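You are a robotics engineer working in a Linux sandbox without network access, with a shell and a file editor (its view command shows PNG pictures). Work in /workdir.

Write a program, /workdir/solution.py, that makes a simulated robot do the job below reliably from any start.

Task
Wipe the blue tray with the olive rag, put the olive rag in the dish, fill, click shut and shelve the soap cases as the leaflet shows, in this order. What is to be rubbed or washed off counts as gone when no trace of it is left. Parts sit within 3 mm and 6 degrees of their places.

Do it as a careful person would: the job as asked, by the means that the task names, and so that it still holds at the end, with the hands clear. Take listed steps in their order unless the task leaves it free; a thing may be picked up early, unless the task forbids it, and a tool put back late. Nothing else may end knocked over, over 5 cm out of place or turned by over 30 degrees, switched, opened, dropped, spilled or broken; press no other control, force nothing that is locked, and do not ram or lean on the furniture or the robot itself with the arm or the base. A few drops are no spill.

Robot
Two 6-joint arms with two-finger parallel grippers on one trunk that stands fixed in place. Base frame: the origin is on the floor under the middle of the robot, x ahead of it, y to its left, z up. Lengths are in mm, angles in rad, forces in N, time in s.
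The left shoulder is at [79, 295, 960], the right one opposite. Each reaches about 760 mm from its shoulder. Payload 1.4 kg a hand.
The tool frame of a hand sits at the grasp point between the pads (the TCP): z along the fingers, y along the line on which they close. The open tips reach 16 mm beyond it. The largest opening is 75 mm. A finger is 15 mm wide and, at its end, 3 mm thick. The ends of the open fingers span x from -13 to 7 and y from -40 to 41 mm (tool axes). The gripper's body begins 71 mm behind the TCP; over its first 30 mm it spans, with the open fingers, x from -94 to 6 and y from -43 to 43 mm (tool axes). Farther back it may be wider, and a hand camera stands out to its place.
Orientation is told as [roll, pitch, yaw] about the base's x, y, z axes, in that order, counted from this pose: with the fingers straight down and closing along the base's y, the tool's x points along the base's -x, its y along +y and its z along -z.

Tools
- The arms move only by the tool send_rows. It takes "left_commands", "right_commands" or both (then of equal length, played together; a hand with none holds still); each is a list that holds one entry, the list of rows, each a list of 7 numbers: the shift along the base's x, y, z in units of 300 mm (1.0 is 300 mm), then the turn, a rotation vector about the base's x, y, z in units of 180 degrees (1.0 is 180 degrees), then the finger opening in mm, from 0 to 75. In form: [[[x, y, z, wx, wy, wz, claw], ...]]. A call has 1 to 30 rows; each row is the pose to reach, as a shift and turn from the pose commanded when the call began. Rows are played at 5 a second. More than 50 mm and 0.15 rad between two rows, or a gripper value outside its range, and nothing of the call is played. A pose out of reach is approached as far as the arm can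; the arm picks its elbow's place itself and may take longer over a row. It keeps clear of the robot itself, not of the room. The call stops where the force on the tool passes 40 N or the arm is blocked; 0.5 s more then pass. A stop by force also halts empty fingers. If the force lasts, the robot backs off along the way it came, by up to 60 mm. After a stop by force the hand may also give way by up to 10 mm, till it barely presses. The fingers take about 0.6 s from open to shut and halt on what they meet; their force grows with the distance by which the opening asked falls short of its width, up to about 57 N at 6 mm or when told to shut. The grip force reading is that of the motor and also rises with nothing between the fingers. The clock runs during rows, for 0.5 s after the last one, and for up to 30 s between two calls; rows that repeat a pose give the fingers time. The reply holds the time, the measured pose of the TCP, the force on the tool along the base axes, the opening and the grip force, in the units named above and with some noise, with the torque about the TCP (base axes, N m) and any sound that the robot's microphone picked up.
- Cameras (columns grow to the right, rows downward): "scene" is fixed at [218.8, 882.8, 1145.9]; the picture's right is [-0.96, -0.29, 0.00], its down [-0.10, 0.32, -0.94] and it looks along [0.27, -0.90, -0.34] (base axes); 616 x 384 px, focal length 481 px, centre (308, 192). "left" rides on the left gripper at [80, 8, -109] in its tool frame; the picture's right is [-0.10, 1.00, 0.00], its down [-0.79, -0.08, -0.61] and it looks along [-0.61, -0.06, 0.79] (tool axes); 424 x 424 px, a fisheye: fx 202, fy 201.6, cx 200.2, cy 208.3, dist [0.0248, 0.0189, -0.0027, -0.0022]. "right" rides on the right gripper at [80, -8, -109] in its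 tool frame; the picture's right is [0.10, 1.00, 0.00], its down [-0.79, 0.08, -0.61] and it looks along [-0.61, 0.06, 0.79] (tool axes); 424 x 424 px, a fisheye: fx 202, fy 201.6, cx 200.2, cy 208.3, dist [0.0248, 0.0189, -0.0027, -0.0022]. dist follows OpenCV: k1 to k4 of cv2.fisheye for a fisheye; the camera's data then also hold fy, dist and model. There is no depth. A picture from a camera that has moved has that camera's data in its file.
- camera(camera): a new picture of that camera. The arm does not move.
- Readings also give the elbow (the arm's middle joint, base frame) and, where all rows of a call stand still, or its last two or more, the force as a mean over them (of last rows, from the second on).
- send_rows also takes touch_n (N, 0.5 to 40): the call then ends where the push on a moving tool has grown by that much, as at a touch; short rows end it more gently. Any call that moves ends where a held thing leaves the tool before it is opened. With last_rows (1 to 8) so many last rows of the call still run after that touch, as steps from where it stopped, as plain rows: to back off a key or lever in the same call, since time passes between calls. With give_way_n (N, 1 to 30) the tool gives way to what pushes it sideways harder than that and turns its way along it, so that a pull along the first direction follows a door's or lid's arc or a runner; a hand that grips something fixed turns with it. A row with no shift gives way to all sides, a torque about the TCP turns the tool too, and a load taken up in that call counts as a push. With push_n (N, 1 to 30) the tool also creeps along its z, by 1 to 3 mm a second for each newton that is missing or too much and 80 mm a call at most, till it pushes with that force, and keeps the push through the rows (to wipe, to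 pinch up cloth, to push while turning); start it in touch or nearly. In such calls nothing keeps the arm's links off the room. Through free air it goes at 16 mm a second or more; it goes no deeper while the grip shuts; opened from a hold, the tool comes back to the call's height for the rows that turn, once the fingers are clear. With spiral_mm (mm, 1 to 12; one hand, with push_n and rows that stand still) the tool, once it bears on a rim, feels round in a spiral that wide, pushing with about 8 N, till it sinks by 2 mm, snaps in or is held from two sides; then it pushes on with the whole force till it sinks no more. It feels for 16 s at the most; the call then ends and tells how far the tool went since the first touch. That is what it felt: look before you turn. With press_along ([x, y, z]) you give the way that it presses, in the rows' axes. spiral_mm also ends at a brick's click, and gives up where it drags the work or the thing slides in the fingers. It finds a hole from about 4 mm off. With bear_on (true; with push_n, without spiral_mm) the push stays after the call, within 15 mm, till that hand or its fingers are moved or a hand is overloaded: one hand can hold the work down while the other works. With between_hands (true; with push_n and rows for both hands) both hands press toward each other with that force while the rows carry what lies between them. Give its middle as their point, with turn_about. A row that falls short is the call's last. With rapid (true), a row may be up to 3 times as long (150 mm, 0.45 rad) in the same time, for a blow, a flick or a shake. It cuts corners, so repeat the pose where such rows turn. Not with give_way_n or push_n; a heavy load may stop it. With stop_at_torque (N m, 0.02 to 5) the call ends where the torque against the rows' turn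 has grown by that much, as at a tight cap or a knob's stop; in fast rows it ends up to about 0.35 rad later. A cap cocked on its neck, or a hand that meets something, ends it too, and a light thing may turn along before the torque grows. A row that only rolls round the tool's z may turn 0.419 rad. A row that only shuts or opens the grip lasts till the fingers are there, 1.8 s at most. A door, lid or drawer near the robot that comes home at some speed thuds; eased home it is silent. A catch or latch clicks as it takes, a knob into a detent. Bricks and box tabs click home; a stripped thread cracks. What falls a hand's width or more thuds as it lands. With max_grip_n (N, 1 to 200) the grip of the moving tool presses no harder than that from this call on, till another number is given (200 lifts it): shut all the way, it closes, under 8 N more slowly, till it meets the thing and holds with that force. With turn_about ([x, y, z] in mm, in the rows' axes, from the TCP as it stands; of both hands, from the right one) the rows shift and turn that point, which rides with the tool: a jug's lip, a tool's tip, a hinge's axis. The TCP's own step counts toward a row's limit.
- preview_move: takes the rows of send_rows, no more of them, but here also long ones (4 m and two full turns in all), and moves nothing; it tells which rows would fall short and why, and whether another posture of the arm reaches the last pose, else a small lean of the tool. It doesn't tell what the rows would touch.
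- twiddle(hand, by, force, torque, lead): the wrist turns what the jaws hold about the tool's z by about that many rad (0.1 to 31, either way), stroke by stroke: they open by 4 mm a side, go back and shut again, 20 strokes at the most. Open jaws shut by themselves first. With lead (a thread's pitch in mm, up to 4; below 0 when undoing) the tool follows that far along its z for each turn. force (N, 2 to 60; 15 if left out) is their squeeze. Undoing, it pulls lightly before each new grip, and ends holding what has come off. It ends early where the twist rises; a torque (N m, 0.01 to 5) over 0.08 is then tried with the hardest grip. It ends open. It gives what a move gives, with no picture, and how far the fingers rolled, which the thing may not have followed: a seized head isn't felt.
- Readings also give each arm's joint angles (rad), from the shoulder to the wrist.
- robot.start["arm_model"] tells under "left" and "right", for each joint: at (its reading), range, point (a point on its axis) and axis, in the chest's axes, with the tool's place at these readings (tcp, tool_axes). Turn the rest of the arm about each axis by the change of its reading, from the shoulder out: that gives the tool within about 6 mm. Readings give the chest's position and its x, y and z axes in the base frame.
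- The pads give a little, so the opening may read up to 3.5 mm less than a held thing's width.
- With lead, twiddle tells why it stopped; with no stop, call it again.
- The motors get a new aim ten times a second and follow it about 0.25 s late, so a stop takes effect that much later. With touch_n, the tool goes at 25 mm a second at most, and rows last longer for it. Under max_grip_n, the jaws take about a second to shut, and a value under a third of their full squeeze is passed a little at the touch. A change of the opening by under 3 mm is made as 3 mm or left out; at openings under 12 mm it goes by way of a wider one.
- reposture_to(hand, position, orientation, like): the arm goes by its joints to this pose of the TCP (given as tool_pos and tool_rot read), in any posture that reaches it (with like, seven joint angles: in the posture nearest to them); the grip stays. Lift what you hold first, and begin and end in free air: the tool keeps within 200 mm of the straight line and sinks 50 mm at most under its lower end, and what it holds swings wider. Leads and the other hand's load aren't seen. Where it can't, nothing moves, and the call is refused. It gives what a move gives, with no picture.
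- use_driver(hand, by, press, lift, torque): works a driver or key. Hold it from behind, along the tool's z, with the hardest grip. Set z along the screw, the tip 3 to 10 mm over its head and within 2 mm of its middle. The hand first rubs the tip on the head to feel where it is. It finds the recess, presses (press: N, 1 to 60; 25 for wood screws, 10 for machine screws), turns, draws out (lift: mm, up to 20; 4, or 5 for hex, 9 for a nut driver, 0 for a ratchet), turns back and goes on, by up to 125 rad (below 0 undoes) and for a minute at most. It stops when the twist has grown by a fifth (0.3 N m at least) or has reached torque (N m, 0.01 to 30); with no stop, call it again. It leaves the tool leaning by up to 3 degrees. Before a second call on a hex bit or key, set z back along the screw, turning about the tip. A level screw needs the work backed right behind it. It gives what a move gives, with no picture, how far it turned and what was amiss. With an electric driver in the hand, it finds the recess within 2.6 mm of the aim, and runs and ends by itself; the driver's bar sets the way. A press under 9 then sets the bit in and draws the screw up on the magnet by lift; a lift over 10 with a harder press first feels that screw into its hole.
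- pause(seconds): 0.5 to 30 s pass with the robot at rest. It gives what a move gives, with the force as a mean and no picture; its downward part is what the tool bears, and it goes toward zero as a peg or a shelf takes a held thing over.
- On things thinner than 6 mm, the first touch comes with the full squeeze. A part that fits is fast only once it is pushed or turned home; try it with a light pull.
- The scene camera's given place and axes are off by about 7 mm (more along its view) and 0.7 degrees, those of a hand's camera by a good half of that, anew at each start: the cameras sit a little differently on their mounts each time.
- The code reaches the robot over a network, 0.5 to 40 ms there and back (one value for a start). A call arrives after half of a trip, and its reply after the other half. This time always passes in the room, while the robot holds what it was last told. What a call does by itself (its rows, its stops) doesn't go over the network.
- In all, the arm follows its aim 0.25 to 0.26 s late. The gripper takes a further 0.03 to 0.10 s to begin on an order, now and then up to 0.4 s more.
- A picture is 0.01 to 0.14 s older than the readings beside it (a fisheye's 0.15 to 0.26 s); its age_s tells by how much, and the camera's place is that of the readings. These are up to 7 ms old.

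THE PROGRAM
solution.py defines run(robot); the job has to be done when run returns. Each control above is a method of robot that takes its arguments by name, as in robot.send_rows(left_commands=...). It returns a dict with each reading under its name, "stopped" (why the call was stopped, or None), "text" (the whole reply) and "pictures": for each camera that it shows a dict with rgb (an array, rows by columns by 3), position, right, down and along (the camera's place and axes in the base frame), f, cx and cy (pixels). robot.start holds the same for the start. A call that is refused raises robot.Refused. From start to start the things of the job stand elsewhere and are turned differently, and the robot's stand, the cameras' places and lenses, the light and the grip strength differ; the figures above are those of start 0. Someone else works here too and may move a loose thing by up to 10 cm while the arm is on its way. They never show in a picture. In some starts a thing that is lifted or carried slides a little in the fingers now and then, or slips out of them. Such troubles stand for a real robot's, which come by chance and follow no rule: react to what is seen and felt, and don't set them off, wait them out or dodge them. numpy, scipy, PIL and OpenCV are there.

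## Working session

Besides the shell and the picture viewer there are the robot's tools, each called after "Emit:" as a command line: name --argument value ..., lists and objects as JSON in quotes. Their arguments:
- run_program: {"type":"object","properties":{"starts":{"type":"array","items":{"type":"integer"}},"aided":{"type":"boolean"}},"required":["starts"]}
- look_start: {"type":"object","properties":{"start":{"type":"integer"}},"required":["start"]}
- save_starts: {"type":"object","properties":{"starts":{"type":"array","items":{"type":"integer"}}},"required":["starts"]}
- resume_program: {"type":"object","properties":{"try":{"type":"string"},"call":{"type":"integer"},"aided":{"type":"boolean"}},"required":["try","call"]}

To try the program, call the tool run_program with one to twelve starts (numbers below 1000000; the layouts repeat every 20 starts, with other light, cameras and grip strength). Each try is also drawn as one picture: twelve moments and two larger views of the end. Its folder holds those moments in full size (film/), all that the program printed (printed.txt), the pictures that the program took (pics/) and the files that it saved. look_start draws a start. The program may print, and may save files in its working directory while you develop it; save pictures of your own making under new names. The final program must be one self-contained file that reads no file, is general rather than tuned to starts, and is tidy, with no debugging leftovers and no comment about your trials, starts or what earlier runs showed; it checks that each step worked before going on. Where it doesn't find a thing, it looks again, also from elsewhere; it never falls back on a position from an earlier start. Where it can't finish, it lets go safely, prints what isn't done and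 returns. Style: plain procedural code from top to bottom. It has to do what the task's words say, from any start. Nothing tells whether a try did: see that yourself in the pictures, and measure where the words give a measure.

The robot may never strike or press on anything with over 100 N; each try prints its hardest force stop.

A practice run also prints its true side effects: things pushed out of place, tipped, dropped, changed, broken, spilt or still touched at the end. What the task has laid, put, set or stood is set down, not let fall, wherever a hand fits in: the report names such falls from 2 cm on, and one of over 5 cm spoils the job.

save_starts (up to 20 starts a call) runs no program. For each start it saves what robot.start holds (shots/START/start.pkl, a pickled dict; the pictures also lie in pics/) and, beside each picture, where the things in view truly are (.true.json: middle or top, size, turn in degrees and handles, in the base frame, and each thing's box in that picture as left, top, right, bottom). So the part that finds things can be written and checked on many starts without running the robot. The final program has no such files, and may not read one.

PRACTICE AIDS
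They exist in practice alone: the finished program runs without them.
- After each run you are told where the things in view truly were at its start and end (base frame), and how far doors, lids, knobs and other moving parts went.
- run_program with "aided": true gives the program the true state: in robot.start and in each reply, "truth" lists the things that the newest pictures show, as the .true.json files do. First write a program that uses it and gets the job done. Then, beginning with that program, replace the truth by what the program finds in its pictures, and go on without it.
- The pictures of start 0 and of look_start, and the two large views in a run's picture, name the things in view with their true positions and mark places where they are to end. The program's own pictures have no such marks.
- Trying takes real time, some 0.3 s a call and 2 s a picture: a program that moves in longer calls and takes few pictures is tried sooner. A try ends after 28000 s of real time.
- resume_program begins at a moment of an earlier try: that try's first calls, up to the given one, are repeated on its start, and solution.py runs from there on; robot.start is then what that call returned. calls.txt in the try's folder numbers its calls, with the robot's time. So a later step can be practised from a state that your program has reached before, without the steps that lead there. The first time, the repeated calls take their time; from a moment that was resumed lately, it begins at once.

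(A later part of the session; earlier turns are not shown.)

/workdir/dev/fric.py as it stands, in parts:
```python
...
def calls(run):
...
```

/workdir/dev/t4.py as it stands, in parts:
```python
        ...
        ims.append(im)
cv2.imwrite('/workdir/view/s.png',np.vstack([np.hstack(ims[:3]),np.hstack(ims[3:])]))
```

Emit:
run_program --starts '[214,215,216,217,218,219,200,201,202,203]'

```text
start 214: the program ran to its end; ended at 811 s after 665 calls; force stops 0; side effects: none; picture: runs/028_start214/film.png
truly, at the start (base frame, mm): olive rag middle [454.0, 378.0, 745.0], its own corners [[522.0, 453.0, 742.0], [512.0, 306.0, 745.0], [479.0, 301.0, 741.0], [508.0, 443.0, 756.0]], 54% lying open; blue tray middle [439.0, -6.0, 748.0], turned -56.0 degrees; dish top [723.0, 347.0, 744.0], turned -91.0 degrees; white guest soap middle [549.0, -275.0, 750.0], turned -72.0 degrees; pink tray middle [468.0, 127.0, 748.0], turned -111.0 degrees; yellow guest soap middle [614.0, -367.0, 750.0], turned -102.0 degrees; green tray middle [533.0, 249.0, 748.0], turned -115.0 degrees; purple guest soap middle [641.0, -285.0, 750.0], turned -91.0 degrees; patterned lid middle [469.0, -141.0, 752.0], turned -96.0 degrees; patterned lid middle [403.0, -221.0, 752.0], turned -92.0 degrees; patterned lid middle [447.0, -370.0, 752.0], turned -122.0 degrees
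truly, at the end (base frame, mm): olive rag middle [732.0, 339.0, 756.0], its own corners [[795.0, 390.0, 785.0], [777.0, 272.0, 749.0], [742.0, 269.0, 745.0], [784.0, 367.0, 794.0]], 41% lying open; blue tray middle [612.0, 108.0, 784.0], turned -91.0 degrees; dish top [723.0, 347.0, 744.0], turned -91.0 degrees; pink tray middle [612.0, 3.0, 784.0], turned -90.0 degrees; green tray middle [610.0, -102.0, 784.0], turned -90.0 degrees; patterned lid middle [612.0, 108.0, 798.0], turned -90.0 degrees; patterned lid middle [612.0, 3.0, 798.0], turned -90.0 degrees; patterned lid middle [610.0, -102.0, 798.0], turned -90.0 degrees
The job is done.

start 215: the program ran to its end; ended at 843 s after 723 calls; force stops 0; side effects: none; picture: runs/028_start215/film.png
truly, at the start (base frame, mm): olive rag middle [449.0, 333.0, 745.0], its own corners [[520.0, 405.0, 742.0], [503.0, 258.0, 745.0], [470.0, 254.0, 741.0], [505.0, 395.0, 756.0]], 54% lying open; blue tray middle [435.0, -77.0, 748.0], turned -95.0 degrees; dish top [753.0, 245.0, 744.0], turned -77.0 degrees; white guest soap middle [526.0, -322.0, 750.0], turned -97.0 degrees; pink tray middle [466.0, 26.0, 748.0], turned -109.0 degrees; yellow guest soap middle [501.0, -435.0, 750.0], turned -85.0 degrees; green tray middle [489.0, 166.0, 748.0], turned -75.0 degrees; purple guest soap middle [615.0, -355.0, 750.0], turned -49.0 degrees; patterned lid middle [437.0, -165.0, 752.0], turned -81.0 degrees; patterned lid middle [419.0, -252.0, 752.0], turned -102.0 degrees; patterned lid middle [407.0, -345.0, 752.0], turned -107.0 degrees
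truly, at the end (base frame, mm): olive rag middle [756.0, 244.0, 752.0], its own corners [[827.0, 286.0, 771.0], [800.0, 169.0, 750.0], [769.0, 172.0, 745.0], [820.0, 288.0, 757.0]], 50% lying open; blue tray middle [597.0, 56.0, 784.0], turned -92.0 degrees; dish top [753.0, 245.0, 744.0], turned -77.0 degrees; pink tray middle [592.0, -49.0, 784.0], turned -93.0 degrees; green tray middle [586.0, -153.0, 784.0], turned -92.0 degrees; patterned lid middle [597.0, 56.0, 798.0], turned -93.0 degrees; patterned lid middle [592.0, -49.0, 798.0], turned -93.0 degrees; patterned lid middle [586.0, -153.0, 798.0], turned -93.0 degrees
The job is done.

start 216: the program ran to its end; ended at 759 s after 646 calls; force stops 0; side effects: none; picture: runs/028_start216/film.png
truly, at the start (base frame, mm): olive rag middle [453.0, 353.0, 745.0], its own corners [[522.0, 427.0, 742.0], [509.0, 279.0, 745.0], [476.0, 275.0, 741.0], [508.0, 416.0, 756.0]], 54% lying open; blue tray middle [477.0, -32.0, 748.0], turned -121.0 degrees; dish top [722.0, 252.0, 744.0], turned -62.0 degrees; white guest soap middle [597.0, -382.0, 750.0], turned -115.0 degrees; pink tray middle [409.0, 96.0, 748.0], turned -93.0 degrees; yellow guest soap middle [530.0, -277.0, 750.0], turned -136.0 degrees; green tray middle [432.0, 219.0, 748.0], turned -86.0 degrees; purple guest soap middle [675.0, -284.0, 750.0], turned -70.0 degrees; patterned lid middle [488.0, -127.0, 752.0], turned -92.0 degrees; patterned lid middle [386.0, -236.0, 752.0], turned -101.0 degrees; patterned lid middle [395.0, -352.0, 752.0], turned -130.0 degrees
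truly, at the end (base frame, mm): olive rag middle [726.0, 254.0, 753.0], its own corners [[798.0, 290.0, 777.0], [760.0, 176.0, 753.0], [734.0, 178.0, 745.0], [790.0, 290.0, 765.0]], 47% lying open; blue tray middle [606.0, 81.0, 784.0], turned -92.0 degrees; dish top [722.0, 252.0, 744.0], turned -62.0 degrees; pink tray middle [604.0, -26.0, 784.0], turned -92.0 degrees; green tray middle [600.0, -130.0, 784.0], turned 89.0 degrees; patterned lid middle [606.0, 81.0, 798.0], turned -92.0 degrees; patterned lid middle [604.0, -26.0, 798.0], turned -92.0 degrees; patterned lid middle [600.0, -130.0, 798.0], turned -91.0 degrees
The job is done.

start 217: the program ran to its end; ended at 837 s after 745 calls; force stops 0; side effects: none; picture: runs/028_start217/film.png
truly, at the start (base frame, mm): olive rag middle [422.0, 363.0, 745.0], its own corners [[488.0, 440.0, 742.0], [481.0, 292.0, 745.0], [449.0, 287.0, 741.0], [474.0, 429.0, 756.0]], 54% lying open; blue tray middle [490.0, -32.0, 748.0], turned -108.0 degrees; dish top [587.0, 314.0, 744.0], turned -95.0 degrees; white guest soap middle [533.0, -277.0, 750.0], turned -88.0 degrees; pink tray middle [374.0, 90.0, 748.0], turned -96.0 degrees; yellow guest soap middle [616.0, -387.0, 750.0], turned -86.0 degrees; green tray middle [378.0, 211.0, 748.0], turned -47.0 degrees; purple guest soap middle [680.0, -279.0, 750.0], turned -97.0 degrees; patterned lid middle [413.0, -127.0, 752.0], turned -95.0 degrees; patterned lid middle [417.0, -243.0, 752.0], turned -93.0 degrees; patterned lid middle [388.0, -345.0, 752.0], turned -95.0 degrees; enamel dish middle [587.0, 314.0, 754.0], turned -95.0 degrees
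truly, at the end (base frame, mm): olive rag middle [587.0, 307.0, 751.0], its own corners [[668.0, 360.0, 746.0], [638.0, 238.0, 749.0], [606.0, 235.0, 747.0], [651.0, 354.0, 756.0]], 50% lying open; blue tray middle [587.0, 98.0, 784.0], turned -89.0 degrees; dish top [587.0, 314.0, 744.0], turned -95.0 degrees; pink tray middle [589.0, -8.0, 784.0], turned -89.0 degrees; green tray middle [590.0, -112.0, 784.0], turned -89.0 degrees; patterned lid middle [587.0, 98.0, 798.0], turned -89.0 degrees; patterned lid middle [589.0, -8.0, 798.0], turned -89.0 degrees; patterned lid middle [590.0, -112.0, 798.0], turned -89.0 degrees; enamel dish middle [587.0, 314.0, 754.0], turned -95.0 degrees
The job is done.

start 218: the program ran to its end; ended at 829 s after 697 calls; force stops 0; side effects: none; picture: runs/028_start218/film.png
truly, at the start (base frame, mm): olive rag middle [469.0, 341.0, 745.0], its own corners [[539.0, 414.0, 742.0], [524.0, 267.0, 745.0], [491.0, 263.0, 741.0], [525.0, 404.0, 756.0]], 54% lying open; blue tray middle [427.0, -58.0, 748.0], turned -90.0 degrees; dish top [757.0, 292.0, 744.0], turned -97.0 degrees; white guest soap middle [606.0, -390.0, 750.0], turned -79.0 degrees; pink tray middle [413.0, 57.0, 748.0], turned -117.0 degrees; yellow guest soap middle [493.0, -459.0, 750.0], turned -104.0 degrees; green tray middle [495.0, 162.0, 748.0], turned -91.0 degrees; purple guest soap middle [630.0, -310.0, 750.0], turned -66.0 degrees; patterned lid middle [472.0, -144.0, 752.0], turned -102.0 degrees; patterned lid middle [436.0, -248.0, 752.0], turned -71.0 degrees; patterned lid middle [431.0, -380.0, 752.0], turned -92.0 degrees
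truly, at the end (base frame, mm): olive rag middle [759.0, 288.0, 751.0], its own corners [[835.0, 349.0, 746.0], [815.0, 223.0, 749.0], [782.0, 217.0, 747.0], [819.0, 339.0, 755.0]], 51% lying open; blue tray middle [618.0, 66.0, 784.0], turned -93.0 degrees; dish top [757.0, 292.0, 744.0], turned -97.0 degrees; pink tray middle [613.0, -38.0, 784.0], turned -92.0 degrees; green tray middle [609.0, -144.0, 784.0], turned -93.0 degrees; patterned lid middle [618.0, 66.0, 798.0], turned -92.0 degrees; patterned lid middle [613.0, -38.0, 798.0], turned -91.0 degrees; patterned lid middle [609.0, -144.0, 798.0], turned -92.0 degrees
The job is done.

start 219: the program ran to its end; ended at 867 s after 755 calls; force stops 0; side effects: none; picture: runs/028_start219/film.png
truly, at the start (base frame, mm): olive rag middle [419.0, 381.0, 745.0], its own corners [[486.0, 457.0, 742.0], [476.0, 309.0, 745.0], [443.0, 304.0, 741.0], [472.0, 446.0, 756.0]], 54% lying open; blue tray middle [379.0, -17.0, 748.0], turned -74.0 degrees; dish top [586.0, 330.0, 744.0], turned -90.0 degrees; white guest soap middle [505.0, -255.0, 750.0], turned -52.0 degrees; pink tray middle [403.0, 137.0, 748.0], turned -79.0 degrees; yellow guest soap middle [512.0, -427.0, 750.0], turned -63.0 degrees; green tray middle [406.0, 247.0, 748.0], turned -63.0 degrees; purple guest soap middle [647.0, -212.0, 750.0], turned -83.0 degrees; patterned lid middle [428.0, -113.0, 752.0], turned -107.0 degrees; patterned lid middle [383.0, -207.0, 752.0], turned -91.0 degrees; patterned lid middle [360.0, -318.0, 752.0], turned -102.0 degrees; enamel dish middle [586.0, 330.0, 754.0], turned -90.0 degrees
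truly, at the end (base frame, mm): olive rag middle [586.0, 325.0, 752.0], its own corners [[667.0, 375.0, 745.0], [639.0, 259.0, 749.0], [604.0, 256.0, 755.0], [646.0, 373.0, 761.0]], 49% lying open; blue tray middle [578.0, 112.0, 784.0], turned -90.0 degrees; dish top [586.0, 330.0, 744.0], turned -90.0 degrees; pink tray middle [579.0, 7.0, 784.0], turned -90.0 degrees; green tray middle [577.0, -98.0, 784.0], turned -90.0 degrees; patterned lid middle [578.0, 112.0, 798.0], turned -90.0 degrees; patterned lid middle [579.0, 7.0, 798.0], turned -90.0 degrees; patterned lid middle [577.0, -98.0, 798.0], turned -90.0 degrees; enamel dish middle [586.0, 330.0, 754.0], turned -90.0 degrees
The job is done.

start 200: the program ran to its end; ended at 1191 s after 1083 calls; force stops 0; side effects: none; picture: runs/028_start200/film.png
truly, at the start (base frame, mm): olive rag middle [446.0, 371.0, 745.0], its own corners [[513.0, 446.0, 742.0], [503.0, 298.0, 745.0], [470.0, 293.0, 741.0], [499.0, 435.0, 756.0]], 54% lying open; blue tray middle [434.0, 10.0, 748.0], turned -113.0 degrees; dish top [653.0, 313.0, 744.0], turned -111.0 degrees; white guest soap middle [545.0, -314.0, 750.0], turned -77.0 degrees; pink tray middle [492.0, 117.0, 748.0], turned -125.0 degrees; yellow guest soap middle [555.0, -438.0, 750.0], turned -80.0 degrees; green tray middle [474.0, 217.0, 748.0], turned -81.0 degrees; purple guest soap middle [633.0, -234.0, 750.0], turned -68.0 degrees; patterned lid middle [405.0, -124.0, 752.0], turned -85.0 degrees; patterned lid middle [435.0, -215.0, 752.0], turned -98.0 degrees; patterned lid middle [417.0, -332.0, 752.0], turned -58.0 degrees
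truly, at the end (base frame, mm): olive rag middle [655.0, 307.0, 751.0], its own corners [[731.0, 369.0, 746.0], [713.0, 243.0, 749.0], [681.0, 239.0, 745.0], [713.0, 362.0, 755.0]], 51% lying open; blue tray middle [605.0, 101.0, 784.0], turned -91.0 degrees; dish top [653.0, 313.0, 744.0], turned -111.0 degrees; pink tray middle [604.0, -4.0, 784.0], turned -90.0 degrees; green tray middle [603.0, -109.0, 784.0], turned -90.0 degrees; patterned lid middle [605.0, 101.0, 798.0], turned -90.0 degrees; patterned lid middle [604.0, -4.0, 798.0], turned -90.0 degrees; patterned lid middle [603.0, -109.0, 798.0], turned -90.0 degrees; enamel dish middle [653.0, 313.0, 754.0], turned -111.0 degrees
The job is done.

start 201: the program ran to its end; ended at 902 s after 761 calls; force stops 0; side effects: none; picture: runs/028_start201/film.png
truly, at the start (base frame, mm): olive rag middle [423.0, 409.0, 745.0], its own corners [[487.0, 488.0, 742.0], [485.0, 340.0, 745.0], [452.0, 333.0, 741.0], [473.0, 476.0, 756.0]], 54% lying open; blue tray middle [454.0, 15.0, 748.0], turned -78.0 degrees; dish top [633.0, 404.0, 744.0], turned -101.0 degrees; white guest soap middle [558.0, -254.0, 750.0], turned -71.0 degrees; pink tray middle [460.0, 157.0, 748.0], turned -95.0 degrees; yellow guest soap middle [634.0, -328.0, 750.0], turned -116.0 degrees; green tray middle [399.0, 266.0, 748.0], turned -93.0 degrees; purple guest soap middle [678.0, -238.0, 750.0], turned -55.0 degrees; patterned lid middle [452.0, -78.0, 752.0], turned -79.0 degrees; patterned lid middle [411.0, -198.0, 752.0], turned -100.0 degrees; patterned lid middle [483.0, -358.0, 752.0], turned -99.0 degrees; enamel dish middle [633.0, 404.0, 754.0], turned -101.0 degrees
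truly, at the end (base frame, mm): olive rag middle [634.0, 398.0, 752.0], its own corners [[706.0, 463.0, 746.0], [691.0, 333.0, 749.0], [657.0, 329.0, 745.0], [690.0, 452.0, 755.0]], 48% lying open; blue tray middle [596.0, 149.0, 784.0], turned -87.0 degrees; dish top [633.0, 404.0, 744.0], turned -101.0 degrees; pink tray middle [604.0, 44.0, 784.0], turned -87.0 degrees; green tray middle [607.0, -61.0, 784.0], turned -87.0 degrees; patterned lid middle [596.0, 149.0, 798.0], turned -87.0 degrees; patterned lid middle [604.0, 44.0, 798.0], turned -87.0 degrees; patterned lid middle [607.0, -61.0, 798.0], turned -87.0 degrees; enamel dish middle [633.0, 404.0, 754.0], turned -101.0 degrees
The job is done.

start 202: the program ran to its end; ended at 955 s after 817 calls; force stops 0; side effects: none; picture: runs/028_start202/film.png
truly, at the start (base frame, mm): olive rag middle [440.0, 357.0, 745.0], its own corners [[508.0, 432.0, 742.0], [497.0, 285.0, 745.0], [464.0, 280.0, 741.0], [493.0, 422.0, 756.0]], 54% lying open; blue tray middle [415.0, -54.0, 748.0], turned -85.0 degrees; dish top [642.0, 324.0, 744.0], turned -75.0 degrees; white guest soap middle [512.0, -326.0, 750.0], turned -62.0 degrees; pink tray middle [432.0, 107.0, 748.0], turned -103.0 degrees; yellow guest soap middle [603.0, -386.0, 750.0], turned -119.0 degrees; green tray middle [394.0, 195.0, 748.0], turned -94.0 degrees; purple guest soap middle [712.0, -242.0, 750.0], turned -111.0 degrees; patterned lid middle [536.0, -226.0, 752.0], turned -107.0 degrees; patterned lid middle [412.0, -191.0, 752.0], turned -102.0 degrees; patterned lid middle [401.0, -355.0, 752.0], turned -110.0 degrees
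truly, at the end (base frame, mm): olive rag middle [646.0, 323.0, 751.0], its own corners [[711.0, 377.0, 766.0], [697.0, 253.0, 750.0], [667.0, 251.0, 750.0], [709.0, 371.0, 754.0]], 50% lying open; blue tray middle [597.0, 88.0, 784.0], turned -91.0 degrees; dish top [642.0, 324.0, 744.0], turned -75.0 degrees; pink tray middle [599.0, -16.0, 784.0], turned 90.0 degrees; green tray middle [597.0, -122.0, 784.0], turned -90.0 degrees; patterned lid middle [597.0, -122.0, 798.0], turned -90.0 degrees; patterned lid middle [597.0, 88.0, 798.0], turned -90.0 degrees; patterned lid middle [599.0, -16.0, 798.0], turned -90.0 degrees; enamel dish middle [642.0, 324.0, 754.0], turned -75.0 degrees
The job is done.

start 203: the program ran to its end; ended at 911 s after 768 calls; force stops 1, the hardest at 40 N; side effects: none; picture: runs/028_start203/film.png
truly, at the start (base frame, mm): olive rag middle [372.0, 436.0, 745.0], its own corners [[430.0, 518.0, 742.0], [437.0, 370.0, 745.0], [405.0, 362.0, 741.0], [417.0, 506.0, 756.0]], 54% lying open; blue tray middle [394.0, 49.0, 748.0], turned -100.0 degrees; dish top [635.0, 442.0, 744.0], turned -79.0 degrees; white guest soap middle [650.0, -244.0, 750.0], turned -103.0 degrees; pink tray middle [427.0, 161.0, 748.0], turned -86.0 degrees; yellow guest soap middle [537.0, -211.0, 750.0], turned -95.0 degrees; green tray middle [435.0, 313.0, 748.0], turned -66.0 degrees; purple guest soap middle [649.0, -124.0, 750.0], turned -82.0 degrees; patterned lid middle [419.0, -46.0, 752.0], turned -85.0 degrees; patterned lid middle [399.0, -150.0, 752.0], turned -60.0 degrees; patterned lid middle [415.0, -247.0, 752.0], turned -81.0 degrees
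truly, at the end (base frame, mm): olive rag middle [640.0, 443.0, 751.0], its own corners [[703.0, 512.0, 758.0], [703.0, 387.0, 750.0], [672.0, 376.0, 746.0], [695.0, 501.0, 758.0]], 50% lying open; blue tray middle [561.0, 186.0, 784.0], turned -84.0 degrees; dish top [635.0, 442.0, 744.0], turned -79.0 degrees; pink tray middle [571.0, 82.0, 784.0], turned -84.0 degrees; green tray middle [582.0, -22.0, 784.0], turned -83.0 degrees; patterned lid middle [561.0, 186.0, 798.0], turned -84.0 degrees; patterned lid middle [571.0, 82.0, 798.0], turned -84.0 degrees; patterned lid middle [582.0, -22.0, 798.0], turned -83.0 degrees; enamel dish middle [635.0, 442.0, 754.0], turned -79.0 degrees
The job is done.
```

View /workdir/runs/028_start201/film.png

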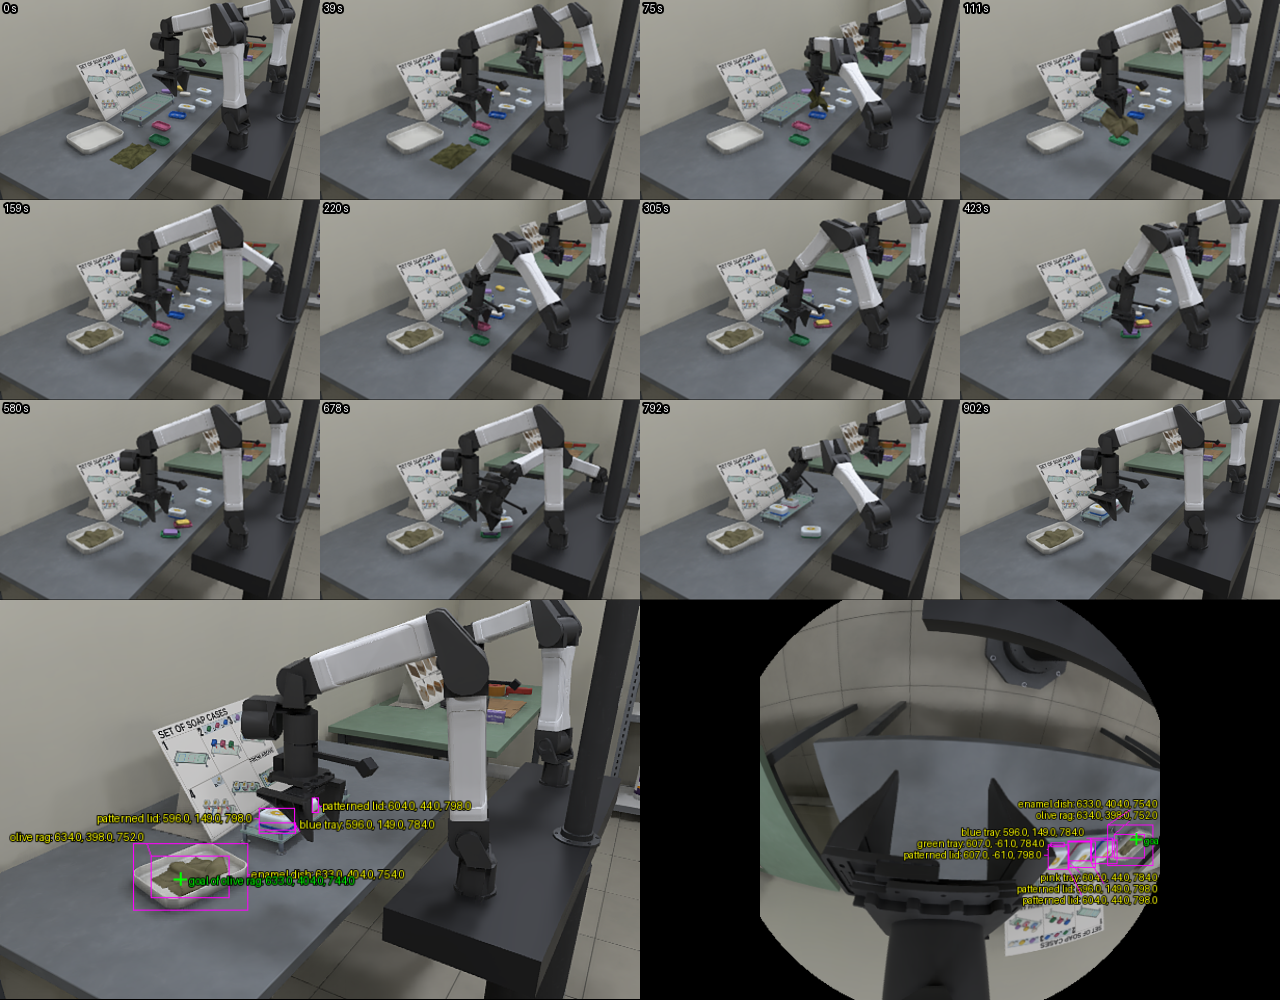

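```bash
cd /workdir/runs; head -c 600 028_start203/calls.txt; echo; for s in 214 215 216 217 218 219 200 201 202 203; do echo "== $s"; grep -iE "stop|left the tool|thud|refus" 028_start$s/calls.txt | cut -c1-200; done; ls 028_start203 | head -20
```

```text
1 1.2 s send_rows
2 3.3 s send_rows
3 4.3 s pause
4 4.3 s camera
5 11.0 s send_rows
6 12.1 s pause
7 12.1 s camera
8 18.1 s send_rows
9 19.1 s pause
10 19.1 s camera
11 23.7 s send_rows
12 24.8 s pause
13 24.8 s camera
14 27.3 s send_rows
15 28.5 s send_rows
16 30.8 s send_rows
17 31.8 s pause
18 31.8 s camera
19 34.5 s send_rows
20 35.5 s pause
21 35.5 s camera
22 37.8 s send_rows
23 38.8 s pause
24 38.9 s camera
25 41.8 s send_rows
26 42.8 s pause
27 42.8 s camera
28 45.8 s send_rows
29 48.1 s send_rows
30 49.2 s pause
31 49.2 s camera
32 51.3 s send_rows
33 52.3 s pause
34 52.3 s camera
35 
== 214
== 215
== 216
== 217
== 218
== 219
== 200
== 201
== 202
== 203
calls.txt
film
film.png
pics
printed.txt
solution.py
```

```bash
cd /workdir; cat > dev/ev.py <<'E'
"""ev.py RUN... : stops (reposture_to) and lost grips (2 s pauses) in clean runs"""
import sys
for r in sys.argv[1:]:
    L=[l.split() for l in open(f'/workdir/runs/{r}/calls.txt')]
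    out=[]; t0=0
    for l in L:
        try: n,t,k=int(l[0]),float(l[1]),l[3]
        except Exception: continue
        if k=='reposture_to': out.append(f'{n}@{t:.0f}s repost')
        if k=='pause' and 2.3<t-t0: out.append(f'{n}@{t:.0f}s pause{t-t0:.1f}')
        t0=t
    print(r,len(L),'; '.join(out))
E
python3 dev/ev.py $(for s in 214 215 216 217 218 219 200 201 202 203; do echo 028_start$s; done) | cut -c1-400; ls runs/028_start203/pics | head -6; ls runs/028_start203/pics | wc -l; cat runs/028_start203/pics/$(ls runs/028_start203/pics | grep json | sed -n 10p) | cut -c1-600
```

```text
028_start214 665 
028_start215 723 240@297s repost; 243@301s pause2.5; 266@329s repost; 270@333s pause2.5
028_start216 646 474@561s repost; 477@565s pause2.5
028_start217 745 95@123s repost
028_start218 697 87@126s repost; 162@215s repost; 165@219s pause2.6
028_start219 755 
028_start200 1083 339@421s repost; 344@427s pause2.5; 1003@1103s repost; 1008@1108s pause2.5
028_start201 761 
028_start202 817 
028_start203 768 301@386s repost
000_left.json
000_left.png
000_right.json
000_right.png
000_scene.json
000_scene.png
336
{"position": [343.2, -97.2, 955.9], "right": [-0.4165, 0.9085, -0.0359], "down": [0.5492, 0.2829, 0.7863], "along": [0.7245, 0.3078, -0.6167], "f": 202.0, "cx": 200.2, "cy": 208.3, "fy": 201.6, "dist": [0.0248, 0.0189, -0.0027, -0.0022], "model": "fisheye", "age_s": 0.234}
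```

```bash
cd /workdir; ls runs/028_start203/pics | grep png | sed -n 50,75p | tr '\n' ' '; echo; sed -n 285,320p runs/028_start203/calls.txt | tr '\n' ';'; echo; sed -n 80,110p runs/028_start217/calls.txt | tr '\n' ';'; echo; sed -n 76,100p runs/028_start218/calls.txt | tr '\n' ';'
```

```text
246_left.png 249_left.png 254_left.png 260_left.png 263_left.png 266_left.png 273_left.png 279_right.png 282_right.png 285_right.png 291_right.png 296_right.png 299_right.png 302_right.png 313_right.png 321_right.png 332_right.png 346_right.png 351_left.png 355_left.png 358_left.png 361_left.png 369_left.png 373_left.png 376_left.png 380_left.png 
285 365.8 s send_rows;286 366.7 s send_rows;287 367.6 s send_rows;288 368.6 s send_rows;289 369.5 s send_rows;290 370.4 s send_rows;291 371.4 s send_rows;292 372.3 s send_rows;293 373.3 s pause;294 373.3 s camera;295 375.3 s send_rows;296 376.2 s send_rows;297 381.9 s send_rows;298 383.1 s send_rows;299 384.2 s send_rows;300 385.0 s send_rows;301 385.7 s reposture_to;302 389.2 s send_rows;303 390.3 s send_rows;304 391.7 s send_rows;305 393.6 s send_rows;306 394.6 s pause;307 394.6 s camera;308 397.4 s send_rows;309 401.7 s send_rows;310 404.7 s send_rows;311 405.7 s pause;312 405.7 s camera;313 410.0 s send_rows;314 411.0 s pause;315 411.1 s camera;316 412.7 s send_rows;317 413.7 s pause;318 413.8 s camera;319 415.2 s send_rows;320 416.2 s pause;
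80 104.1 s pause;81 104.1 s camera;82 105.6 s send_rows;83 106.6 s pause;84 106.7 s camera;85 108.4 s send_rows;86 109.7 s send_rows;87 112.7 s send_rows;88 114.7 s send_rows;89 115.7 s pause;90 118.4 s send_rows;91 119.4 s pause;92 120.5 s pause;93 120.5 s camera;94 122.2 s send_rows;95 122.9 s reposture_to;96 123.9 s pause;97 124.9 s pause;98 126.0 s pause;99 126.0 s camera;100 128.5 s send_rows;101 130.6 s send_rows;102 132.2 s send_rows;103 133.7 s send_rows;104 135.2 s send_rows;105 136.7 s send_rows;106 138.3 s send_rows;107 139.8 s send_rows;108 141.3 s send_rows;109 142.9 s send_rows;110 144.4 s send_rows;
76 107.2 s send_rows;77 110.9 s send_rows;78 114.3 s send_rows;79 115.3 s pause;80 115.3 s camera;81 117.6 s send_rows;82 118.6 s pause;83 118.6 s camera;84 119.9 s send_rows;85 122.8 s send_rows;86 125.2 s send_rows;87 125.9 s reposture_to;88 127.0 s pause;89 128.0 s pause;90 128.0 s camera;91 130.6 s send_rows;92 131.8 s send_rows;93 132.8 s pause;94 133.8 s pause;95 133.8 s camera;96 135.0 s send_rows;97 136.1 s send_rows;98 137.1 s pause;99 139.7 s send_rows;100 140.6 s send_rows;
```

```bash
cd /workdir; cat > dev/mo.py <<'E'
"""mo.py RUN from to [cols] : montage of a clean run's pictures between two calls"""
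import sys,glob,cv2,numpy as np,os
r,a,b=sys.argv[1],int(sys.argv[2]),int(sys.argv[3]); cols=int(sys.argv[4]) if len(sys.argv)>4 else 4
calls=[int(l.split()[0]) for l in open(f'/workdir/runs/{r}/calls.txt') if l.split()[-1]=='camera']
P=sorted([p for p in glob.glob(f'/workdir/runs/{r}/pics/*.png') if not os.path.basename(p).startswith('000')],key=lambda p:int(os.path.basename(p).split('_')[0]))
print(len(calls),len(P))
ims=[]
for c,p in zip(calls,P):
    if a<=c<=b:
        im=cv2.imread(p)[:330,20:390].copy(); cv2.putText(im,f'{c} {os.path.basename(p)[:-4]}',(5,18),0,.55,(0,255,255),1,cv2.LINE_AA); ims.append(im)
while len(ims)%cols: ims.append(np.zeros_like(ims[0]))
cv2.imwrite('/workdir/view/s.png',np.vstack([np.hstack(ims[i:i+cols]) for i in range(0,len(ims),cols)]))
E
python3 dev/mo.py 028_start203 262 318 4
```

```text
165 165
```

View /workdir/view/s.png

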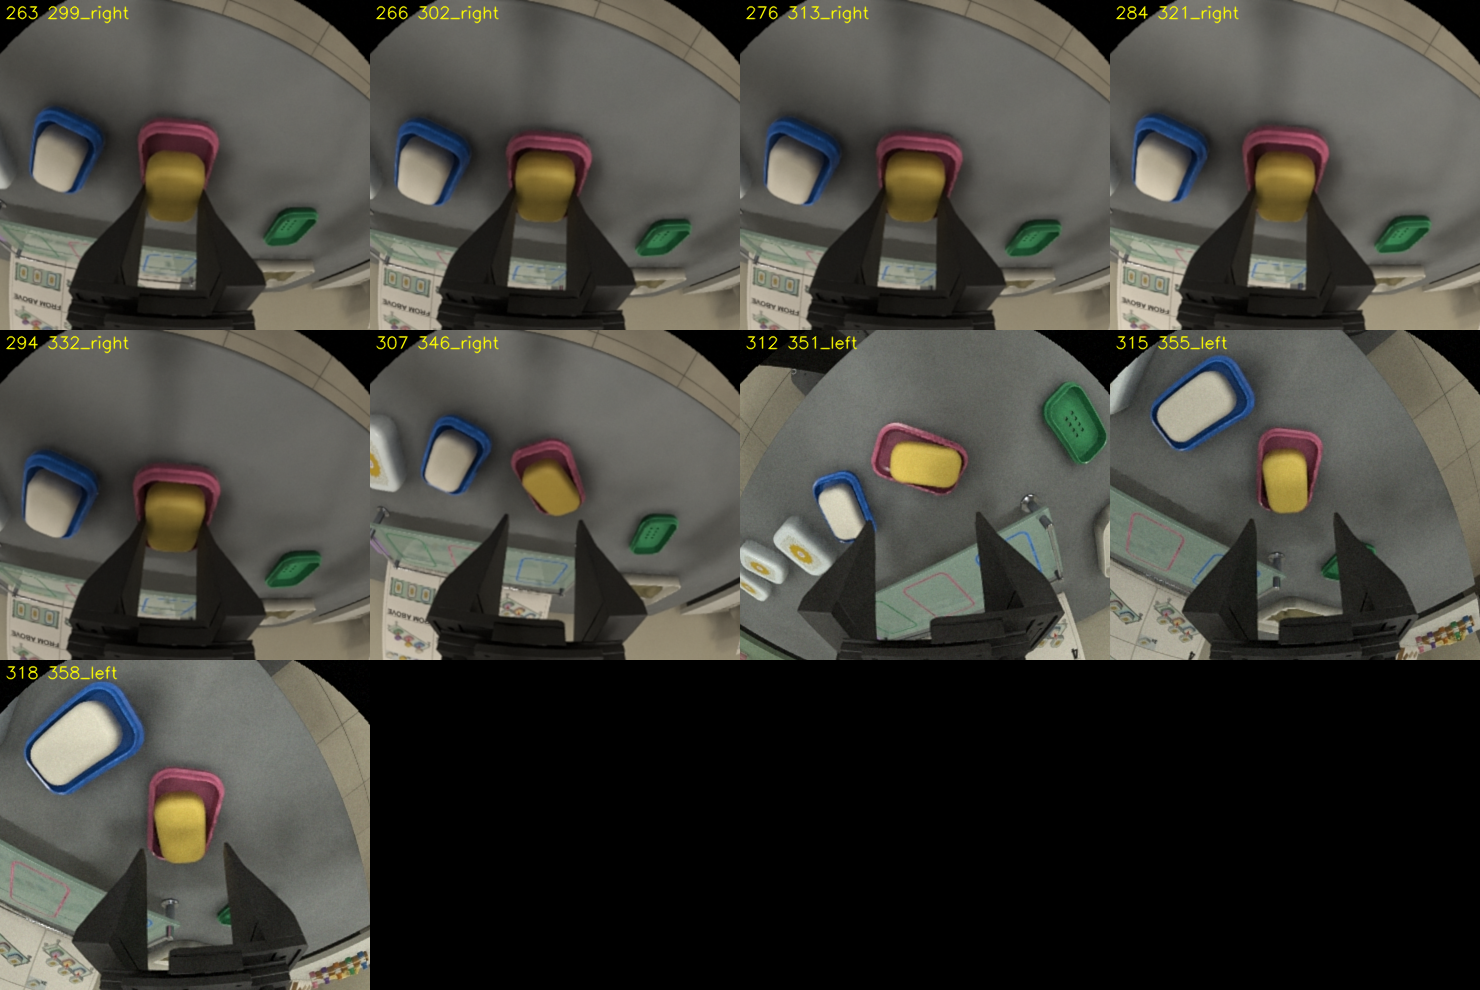

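Emit:
run_program --starts '[204,205,206,207,208,209,210,211,212,213]'

```text
start 204: the program ran to its end; ended at 1070 s after 937 calls; force stops 0; side effects: none; picture: runs/029_start204/film.png
truly, at the start (base frame, mm): olive rag middle [398.0, 425.0, 745.0], its own corners [[455.0, 508.0, 742.0], [463.0, 360.0, 745.0], [431.0, 351.0, 741.0], [443.0, 496.0, 756.0]], 54% lying open; blue tray middle [459.0, 44.0, 748.0], turned -107.0 degrees; dish top [638.0, 438.0, 744.0], turned -78.0 degrees; white guest soap middle [647.0, -280.0, 750.0], turned -53.0 degrees; pink tray middle [462.0, 163.0, 748.0], turned -93.0 degrees; yellow guest soap middle [475.0, -342.0, 750.0], turned -103.0 degrees; green tray middle [387.0, 310.0, 748.0], turned -78.0 degrees; purple guest soap middle [558.0, -207.0, 750.0], turned -51.0 degrees; patterned lid middle [424.0, -86.0, 752.0], turned -62.0 degrees; patterned lid middle [427.0, -182.0, 752.0], turned -82.0 degrees; patterned lid middle [430.0, -266.0, 752.0], turned -93.0 degrees; enamel dish middle [638.0, 438.0, 754.0], turned -78.0 degrees
truly, at the end (base frame, mm): olive rag middle [639.0, 434.0, 753.0], its own corners [[709.0, 495.0, 760.0], [692.0, 366.0, 749.0], [663.0, 362.0, 747.0], [700.0, 486.0, 754.0]], 50% lying open; blue tray middle [587.0, 177.0, 784.0], turned -83.0 degrees; dish top [638.0, 438.0, 744.0], turned -78.0 degrees; pink tray middle [600.0, 73.0, 784.0], turned -84.0 degrees; green tray middle [611.0, -31.0, 784.0], turned -83.0 degrees; patterned lid middle [587.0, 177.0, 798.0], turned -83.0 degrees; patterned lid middle [600.0, 73.0, 798.0], turned -83.0 degrees; patterned lid middle [611.0, -31.0, 798.0], turned -83.0 degrees; enamel dish middle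 [638.0, 438.0, 754.0], turned -78.0 degrees
The job is done.

start 205: the program ran to its end; ended at 1006 s after 855 calls; force stops 0; side effects: none; picture: runs/029_start205/film.png
truly, at the start (base frame, mm): olive rag middle [471.0, 307.0, 745.0], its own corners [[546.0, 374.0, 742.0], [521.0, 228.0, 745.0], [487.0, 227.0, 741.0], [531.0, 365.0, 756.0]], 54% lying open; blue tray middle [468.0, -78.0, 748.0], turned -127.0 degrees; dish top [689.0, 274.0, 744.0], turned -109.0 degrees; white guest soap middle [509.0, -308.0, 750.0], turned -93.0 degrees; pink tray middle [474.0, 30.0, 748.0], turned -87.0 degrees; yellow guest soap middle [582.0, -417.0, 750.0], turned -119.0 degrees; green tray middle [429.0, 175.0, 748.0], turned -69.0 degrees; purple guest soap middle [677.0, -375.0, 750.0], turned -67.0 degrees; patterned lid middle [394.0, -182.0, 752.0], turned -116.0 degrees; patterned lid middle [483.0, -399.0, 752.0], turned -91.0 degrees; patterned lid middle [474.0, -480.0, 752.0], turned -98.0 degrees
truly, at the end (base frame, mm): olive rag middle [694.0, 269.0, 751.0], its own corners [[777.0, 318.0, 746.0], [741.0, 197.0, 749.0], [709.0, 197.0, 749.0], [760.0, 310.0, 754.0]], 50% lying open; blue tray middle [600.0, 22.0, 784.0], turned -96.0 degrees; dish top [689.0, 274.0, 744.0], turned -109.0 degrees; pink tray middle [588.0, -83.0, 784.0], turned -97.0 degrees; green tray middle [578.0, -186.0, 784.0], turned -96.0 degrees; patterned lid middle [600.0, 22.0, 798.0], turned -96.0 degrees; patterned lid middle [588.0, -83.0, 798.0], turned -96.0 degrees; patterned lid middle [578.0, -186.0, 798.0], turned -96.0 degrees
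The job is done.

start 206: the program ran to its end; ended at 859 s after 753 calls; force stops 0; side effects: none; picture: runs/029_start206/film.png
truly, at the start (base frame, mm): olive rag middle [482.0, 317.0, 745.0], its own corners [[556.0, 386.0, 742.0], [533.0, 240.0, 745.0], [499.0, 238.0, 741.0], [541.0, 376.0, 756.0]], 54% lying open; blue tray middle [472.0, -85.0, 748.0], turned -65.0 degrees; dish top [643.0, 232.0, 744.0], turned -89.0 degrees; white guest soap middle [599.0, -428.0, 750.0], turned -98.0 degrees; pink tray middle [444.0, 50.0, 748.0], turned -72.0 degrees; yellow guest soap middle [490.0, -388.0, 750.0], turned -140.0 degrees; green tray middle [451.0, 187.0, 748.0], turned -80.0 degrees; purple guest soap middle [673.0, -324.0, 750.0], turned -81.0 degrees; patterned lid middle [460.0, -188.0, 752.0], turned -74.0 degrees; patterned lid middle [427.0, -283.0, 752.0], turned -93.0 degrees; patterned lid middle [372.0, -376.0, 752.0], turned -86.0 degrees; enamel dish middle [643.0, 232.0, 754.0], turned -89.0 degrees
truly, at the end (base frame, mm): olive rag middle [643.0, 222.0, 755.0], its own corners [[723.0, 265.0, 749.0], [684.0, 165.0, 766.0], [662.0, 164.0, 752.0], [702.0, 270.0, 755.0]], 42% lying open; blue tray middle [614.0, 34.0, 784.0], turned 84.0 degrees; dish top [643.0, 232.0, 744.0], turned -89.0 degrees; pink tray middle [604.0, -71.0, 784.0], turned -96.0 degrees; green tray middle [595.0, -175.0, 784.0], turned -96.0 degrees; patterned lid middle [614.0, 34.0, 798.0], turned 84.0 degrees; patterned lid middle [604.0, -71.0, 798.0], turned -96.0 degrees; patterned lid middle [595.0, -175.0, 798.0], turned -95.0 degrees; enamel dish middle [643.0, 232.0, 754.0], turned -89.0 degrees
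The job is done.

start 207: the program ran to its end; ended at 1042 s after 919 calls; force stops 0; side effects: none; picture: runs/029_start207/film.png
truly, at the start (base frame, mm): olive rag middle [437.0, 338.0, 745.0], its own corners [[507.0, 410.0, 742.0], [491.0, 263.0, 745.0], [458.0, 260.0, 741.0], [492.0, 400.0, 756.0]], 54% lying open; blue tray middle [406.0, -32.0, 748.0], turned -46.0 degrees; dish top [611.0, 286.0, 744.0], turned -100.0 degrees; white guest soap middle [499.0, -278.0, 750.0], turned -102.0 degrees; pink tray middle [491.0, 92.0, 748.0], turned -88.0 degrees; yellow guest soap middle [528.0, -452.0, 750.0], turned -86.0 degrees; green tray middle [403.0, 211.0, 748.0], turned -95.0 degrees; purple guest soap middle [681.0, -257.0, 750.0], turned -112.0 degrees; patterned lid middle [394.0, -171.0, 752.0], turned -79.0 degrees; patterned lid middle [386.0, -260.0, 752.0], turned -91.0 degrees; patterned lid middle [365.0, -362.0, 752.0], turned -85.0 degrees; enamel dish middle [611.0, 286.0, 754.0], turned -100.0 degrees
truly, at the end (base frame, mm): olive rag middle [615.0, 279.0, 753.0], its own corners [[697.0, 312.0, 745.0], [664.0, 213.0, 749.0], [634.0, 212.0, 748.0], [678.0, 321.0, 760.0]], 46% lying open; blue tray middle [584.0, 62.0, 784.0], turned 88.0 degrees; dish top [611.0, 286.0, 744.0], turned -100.0 degrees; pink tray middle [579.0, -43.0, 784.0], turned -93.0 degrees; green tray middle [574.0, -147.0, 784.0], turned -92.0 degrees; patterned lid middle [584.0, 62.0, 798.0], turned 88.0 degrees; patterned lid middle [579.0, -43.0, 798.0], turned -92.0 degrees; patterned lid middle [574.0, -147.0, 798.0], turned -92.0 degrees; enamel dish middle [611.0, 286.0, 754.0], turned -100.0 degrees
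The job is done.

start 208: the program ran to its end; ended at 823 s after 716 calls; force stops 0; side effects: none; picture: runs/029_start208/film.png
truly, at the start (base frame, mm): olive rag middle [425.0, 389.0, 745.0], its own corners [[488.0, 467.0, 742.0], [485.0, 319.0, 745.0], [453.0, 313.0, 741.0], [474.0, 455.0, 756.0]], 54% lying open; blue tray middle [452.0, 34.0, 748.0], turned -87.0 degrees; dish top [655.0, 377.0, 744.0], turned -116.0 degrees; white guest soap middle [543.0, -240.0, 750.0], turned -83.0 degrees; pink tray middle [393.0, 115.0, 748.0], turned -72.0 degrees; yellow guest soap middle [505.0, -384.0, 750.0], turned -94.0 degrees; green tray middle [471.0, 252.0, 748.0], turned -121.0 degrees; purple guest soap middle [679.0, -258.0, 750.0], turned -86.0 degrees; patterned lid middle [393.0, -58.0, 752.0], turned -82.0 degrees; patterned lid middle [419.0, -159.0, 752.0], turned -103.0 degrees; patterned lid middle [409.0, -269.0, 752.0], turned -102.0 degrees
truly, at the end (base frame, mm): olive rag middle [655.0, 373.0, 752.0], its own corners [[738.0, 427.0, 746.0], [696.0, 296.0, 749.0], [669.0, 297.0, 747.0], [719.0, 420.0, 756.0]], 49% lying open; blue tray middle [597.0, 128.0, 784.0], turned -88.0 degrees; dish top [655.0, 377.0, 744.0], turned -116.0 degrees; pink tray middle [603.0, 23.0, 784.0], turned -88.0 degrees; green tray middle [605.0, -82.0, 784.0], turned -87.0 degrees; patterned lid middle [597.0, 128.0, 798.0], turned -87.0 degrees; patterned lid middle [603.0, 23.0, 798.0], turned -87.0 degrees; patterned lid middle [605.0, -82.0, 798.0], turned -87.0 degrees; enamel dish middle [655.0, 377.0, 754.0], turned -116.0 degrees
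The job is done.

start 209: the program ran to its end; ended at 1033 s after 914 calls; force stops 0; side effects: none; picture: runs/029_start209/film.png
truly, at the start (base frame, mm): olive rag middle [429.0, 370.0, 745.0], its own corners [[499.0, 443.0, 742.0], [485.0, 296.0, 745.0], [452.0, 292.0, 741.0], [484.0, 433.0, 756.0]], 54% lying open; blue tray middle [408.0, -45.0, 748.0], turned -81.0 degrees; dish top [603.0, 334.0, 744.0], turned -93.0 degrees; white guest soap middle [495.0, -240.0, 750.0], turned -99.0 degrees; pink tray middle [365.0, 121.0, 748.0], turned -100.0 degrees; yellow guest soap middle [503.0, -433.0, 750.0], turned -107.0 degrees; green tray middle [390.0, 226.0, 748.0], turned -118.0 degrees; purple guest soap middle [689.0, -239.0, 750.0], turned -69.0 degrees; patterned lid middle [438.0, -146.0, 752.0], turned -88.0 degrees; patterned lid middle [366.0, -238.0, 752.0], turned -102.0 degrees; patterned lid middle [350.0, -355.0, 752.0], turned -97.0 degrees; enamel dish middle [603.0, 334.0, 754.0], turned -93.0 degrees
truly, at the end (base frame, mm): olive rag middle [602.0, 328.0, 753.0], its own corners [[681.0, 383.0, 746.0], [651.0, 259.0, 749.0], [614.0, 257.0, 746.0], [663.0, 375.0, 758.0]], 47% lying open; blue tray middle [581.0, 97.0, 784.0], turned -91.0 degrees; dish top [603.0, 334.0, 744.0], turned -93.0 degrees; pink tray middle [579.0, -9.0, 784.0], turned -91.0 degrees; green tray middle [573.0, -113.0, 784.0], turned -91.0 degrees; patterned lid middle [581.0, 97.0, 798.0], turned -92.0 degrees; patterned lid middle [579.0, -9.0, 798.0], turned -91.0 degrees; patterned lid middle [573.0, -113.0, 798.0], turned -91.0 degrees; enamel dish middle [603.0, 334.0, 754.0], turned -93.0 degrees
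The job is done.

start 210: the program ran to its end; ended at 926 s after 803 calls; force stops 0; side effects: none; picture: runs/029_start210/film.png
truly, at the start (base frame, mm): olive rag middle [397.0, 415.0, 745.0], its own corners [[458.0, 495.0, 742.0], [460.0, 347.0, 745.0], [427.0, 339.0, 741.0], [445.0, 483.0, 756.0]], 54% lying open; blue tray middle [412.0, 59.0, 748.0], turned -79.0 degrees; dish top [603.0, 418.0, 744.0], turned -62.0 degrees; white guest soap middle [646.0, -296.0, 750.0], turned -81.0 degrees; pink tray middle [429.0, 160.0, 748.0], turned -98.0 degrees; yellow guest soap middle [508.0, -371.0, 750.0], turned -78.0 degrees; green tray middle [406.0, 251.0, 748.0], turned -84.0 degrees; purple guest soap middle [644.0, -201.0, 750.0], turned -83.0 degrees; patterned lid middle [424.0, -79.0, 752.0], turned -80.0 degrees; patterned lid middle [482.0, -165.0, 752.0], turned -90.0 degrees; patterned lid middle [486.0, -254.0, 752.0], turned -82.0 degrees; enamel dish middle [603.0, 418.0, 754.0], turned -62.0 degrees
truly, at the end (base frame, mm): olive rag middle [606.0, 418.0, 752.0], its own corners [[661.0, 482.0, 766.0], [672.0, 366.0, 749.0], [642.0, 356.0, 748.0], [659.0, 475.0, 756.0]], 50% lying open; blue tray middle [577.0, 157.0, 784.0], turned -86.0 degrees; dish top [603.0, 418.0, 744.0], turned -62.0 degrees; pink tray middle [584.0, 54.0, 784.0], turned -85.0 degrees; green tray middle [591.0, -51.0, 784.0], turned -86.0 degrees; patterned lid middle [577.0, 157.0, 798.0], turned -86.0 degrees; patterned lid middle [584.0, 54.0, 798.0], turned -86.0 degrees; patterned lid middle [591.0, -51.0, 798.0], turned -86.0 degrees; enamel dish middle [603.0, 418.0, 754.0], turned -62.0 degrees
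The job is done.

start 211: the program ran to its end; ended at 901 s after 766 calls; force stops 0; side effects: none; picture: runs/029_start211/film.png
truly, at the start (base frame, mm): olive rag middle [466.0, 374.0, 745.0], its own corners [[536.0, 447.0, 742.0], [521.0, 299.0, 745.0], [488.0, 296.0, 741.0], [521.0, 436.0, 756.0]], 54% lying open; blue tray middle [469.0, 32.0, 748.0], turned -98.0 degrees; dish top [656.0, 344.0, 744.0], turned -105.0 degrees; white guest soap middle [605.0, -340.0, 750.0], turned -74.0 degrees; pink tray middle [424.0, 138.0, 748.0], turned -94.0 degrees; yellow guest soap middle [522.0, -406.0, 750.0], turned -90.0 degrees; green tray middle [417.0, 234.0, 748.0], turned -62.0 degrees; purple guest soap middle [605.0, -268.0, 750.0], turned -93.0 degrees; patterned lid middle [404.0, -132.0, 752.0], turned -99.0 degrees; patterned lid middle [385.0, -220.0, 752.0], turned -88.0 degrees; patterned lid middle [494.0, -228.0, 752.0], turned -102.0 degrees; enamel dish middle [656.0, 344.0, 754.0], turned -105.0 degrees
truly, at the end (base frame, mm): olive rag middle [657.0, 340.0, 752.0], its own corners [[743.0, 385.0, 747.0], [695.0, 264.0, 749.0], [668.0, 268.0, 745.0], [725.0, 381.0, 754.0]], 49% lying open; blue tray middle [617.0, 100.0, 784.0], turned -92.0 degrees; dish top [656.0, 344.0, 744.0], turned -105.0 degrees; pink tray middle [613.0, -6.0, 784.0], turned -92.0 degrees; green tray middle [609.0, -111.0, 784.0], turned -92.0 degrees; patterned lid middle [609.0, -111.0, 798.0], turned -92.0 degrees; patterned lid middle [617.0, 100.0, 798.0], turned -92.0 degrees; patterned lid middle [613.0, -6.0, 798.0], turned -92.0 degrees; enamel dish middle [656.0, 344.0, 754.0], turned -105.0 degrees
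The job is done.

start 212: the program ran to its end; ended at 833 s after 693 calls; force stops 0; side effects: none; picture: runs/029_start212/film.png
truly, at the start (base frame, mm): olive rag middle [399.0, 406.0, 745.0], its own corners [[460.0, 486.0, 742.0], [462.0, 338.0, 745.0], [429.0, 330.0, 741.0], [447.0, 474.0, 756.0]], 54% lying open; blue tray middle [444.0, 20.0, 748.0], turned -56.0 degrees; dish top [594.0, 394.0, 744.0], turned -90.0 degrees; white guest soap middle [541.0, -236.0, 750.0], turned -85.0 degrees; pink tray middle [376.0, 124.0, 748.0], turned -67.0 degrees; yellow guest soap middle [606.0, -364.0, 750.0], turned -67.0 degrees; green tray middle [409.0, 282.0, 748.0], turned -90.0 degrees; purple guest soap middle [550.0, -155.0, 750.0], turned -58.0 degrees; patterned lid middle [456.0, -78.0, 752.0], turned -77.0 degrees; patterned lid middle [393.0, -199.0, 752.0], turned -80.0 degrees; patterned lid middle [430.0, -318.0, 752.0], turned -71.0 degrees; enamel dish middle [594.0, 394.0, 754.0], turned -90.0 degrees
truly, at the end (base frame, mm): olive rag middle [598.0, 392.0, 753.0], its own corners [[673.0, 453.0, 746.0], [653.0, 327.0, 750.0], [617.0, 321.0, 745.0], [658.0, 442.0, 755.0]], 48% lying open; blue tray middle [578.0, 150.0, 784.0], turned -85.0 degrees; dish top [594.0, 394.0, 744.0], turned -90.0 degrees; pink tray middle [586.0, 45.0, 784.0], turned -86.0 degrees; green tray middle [593.0, -61.0, 784.0], turned -86.0 degrees; patterned lid middle [578.0, 150.0, 798.0], turned -86.0 degrees; patterned lid middle [586.0, 45.0, 798.0], turned -85.0 degrees; patterned lid middle [593.0, -61.0, 798.0], turned -86.0 degrees; enamel dish middle [594.0, 394.0, 754.0], turned -90.0 degrees
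The job is done.

start 213: the program ran to its end; ended at 915 s after 801 calls; force stops 0; side effects: none; picture: runs/029_start213/film.png
truly, at the start (base frame, mm): olive rag middle [438.0, 380.0, 745.0], its own corners [[506.0, 455.0, 742.0], [495.0, 307.0, 745.0], [462.0, 303.0, 741.0], [492.0, 444.0, 756.0]], 54% lying open; blue tray middle [456.0, -32.0, 748.0], turned -80.0 degrees; dish top [684.0, 363.0, 744.0], turned -68.0 degrees; white guest soap middle [522.0, -288.0, 750.0], turned -72.0 degrees; pink tray middle [484.0, 80.0, 748.0], turned -68.0 degrees; yellow guest soap middle [509.0, -416.0, 750.0], turned -131.0 degrees; green tray middle [378.0, 188.0, 748.0], turned -84.0 degrees; patterned lid middle [426.0, -116.0, 752.0], turned -97.0 degrees; patterned lid middle [406.0, -231.0, 752.0], turned -95.0 degrees; patterned lid middle [400.0, -320.0, 752.0], turned -97.0 degrees
truly, at the end (base frame, mm): olive rag middle [685.0, 361.0, 752.0], its own corners [[754.0, 407.0, 768.0], [730.0, 287.0, 749.0], [697.0, 287.0, 746.0], [749.0, 407.0, 757.0]], 48% lying open; blue tray middle [594.0, 110.0, 784.0], turned -90.0 degrees; dish top [684.0, 363.0, 744.0], turned -68.0 degrees; pink tray middle [593.0, 5.0, 784.0], turned -91.0 degrees; green tray middle [591.0, -101.0, 784.0], turned -90.0 degrees; patterned lid middle [594.0, 110.0, 798.0], turned -90.0 degrees; patterned lid middle [593.0, 5.0, 798.0], turned -91.0 degrees; patterned lid middle [591.0, -101.0, 798.0], turned -91.0 degrees; enamel dish middle [684.0, 363.0, 754.0], turned -68.0 degrees
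The job is done.
```

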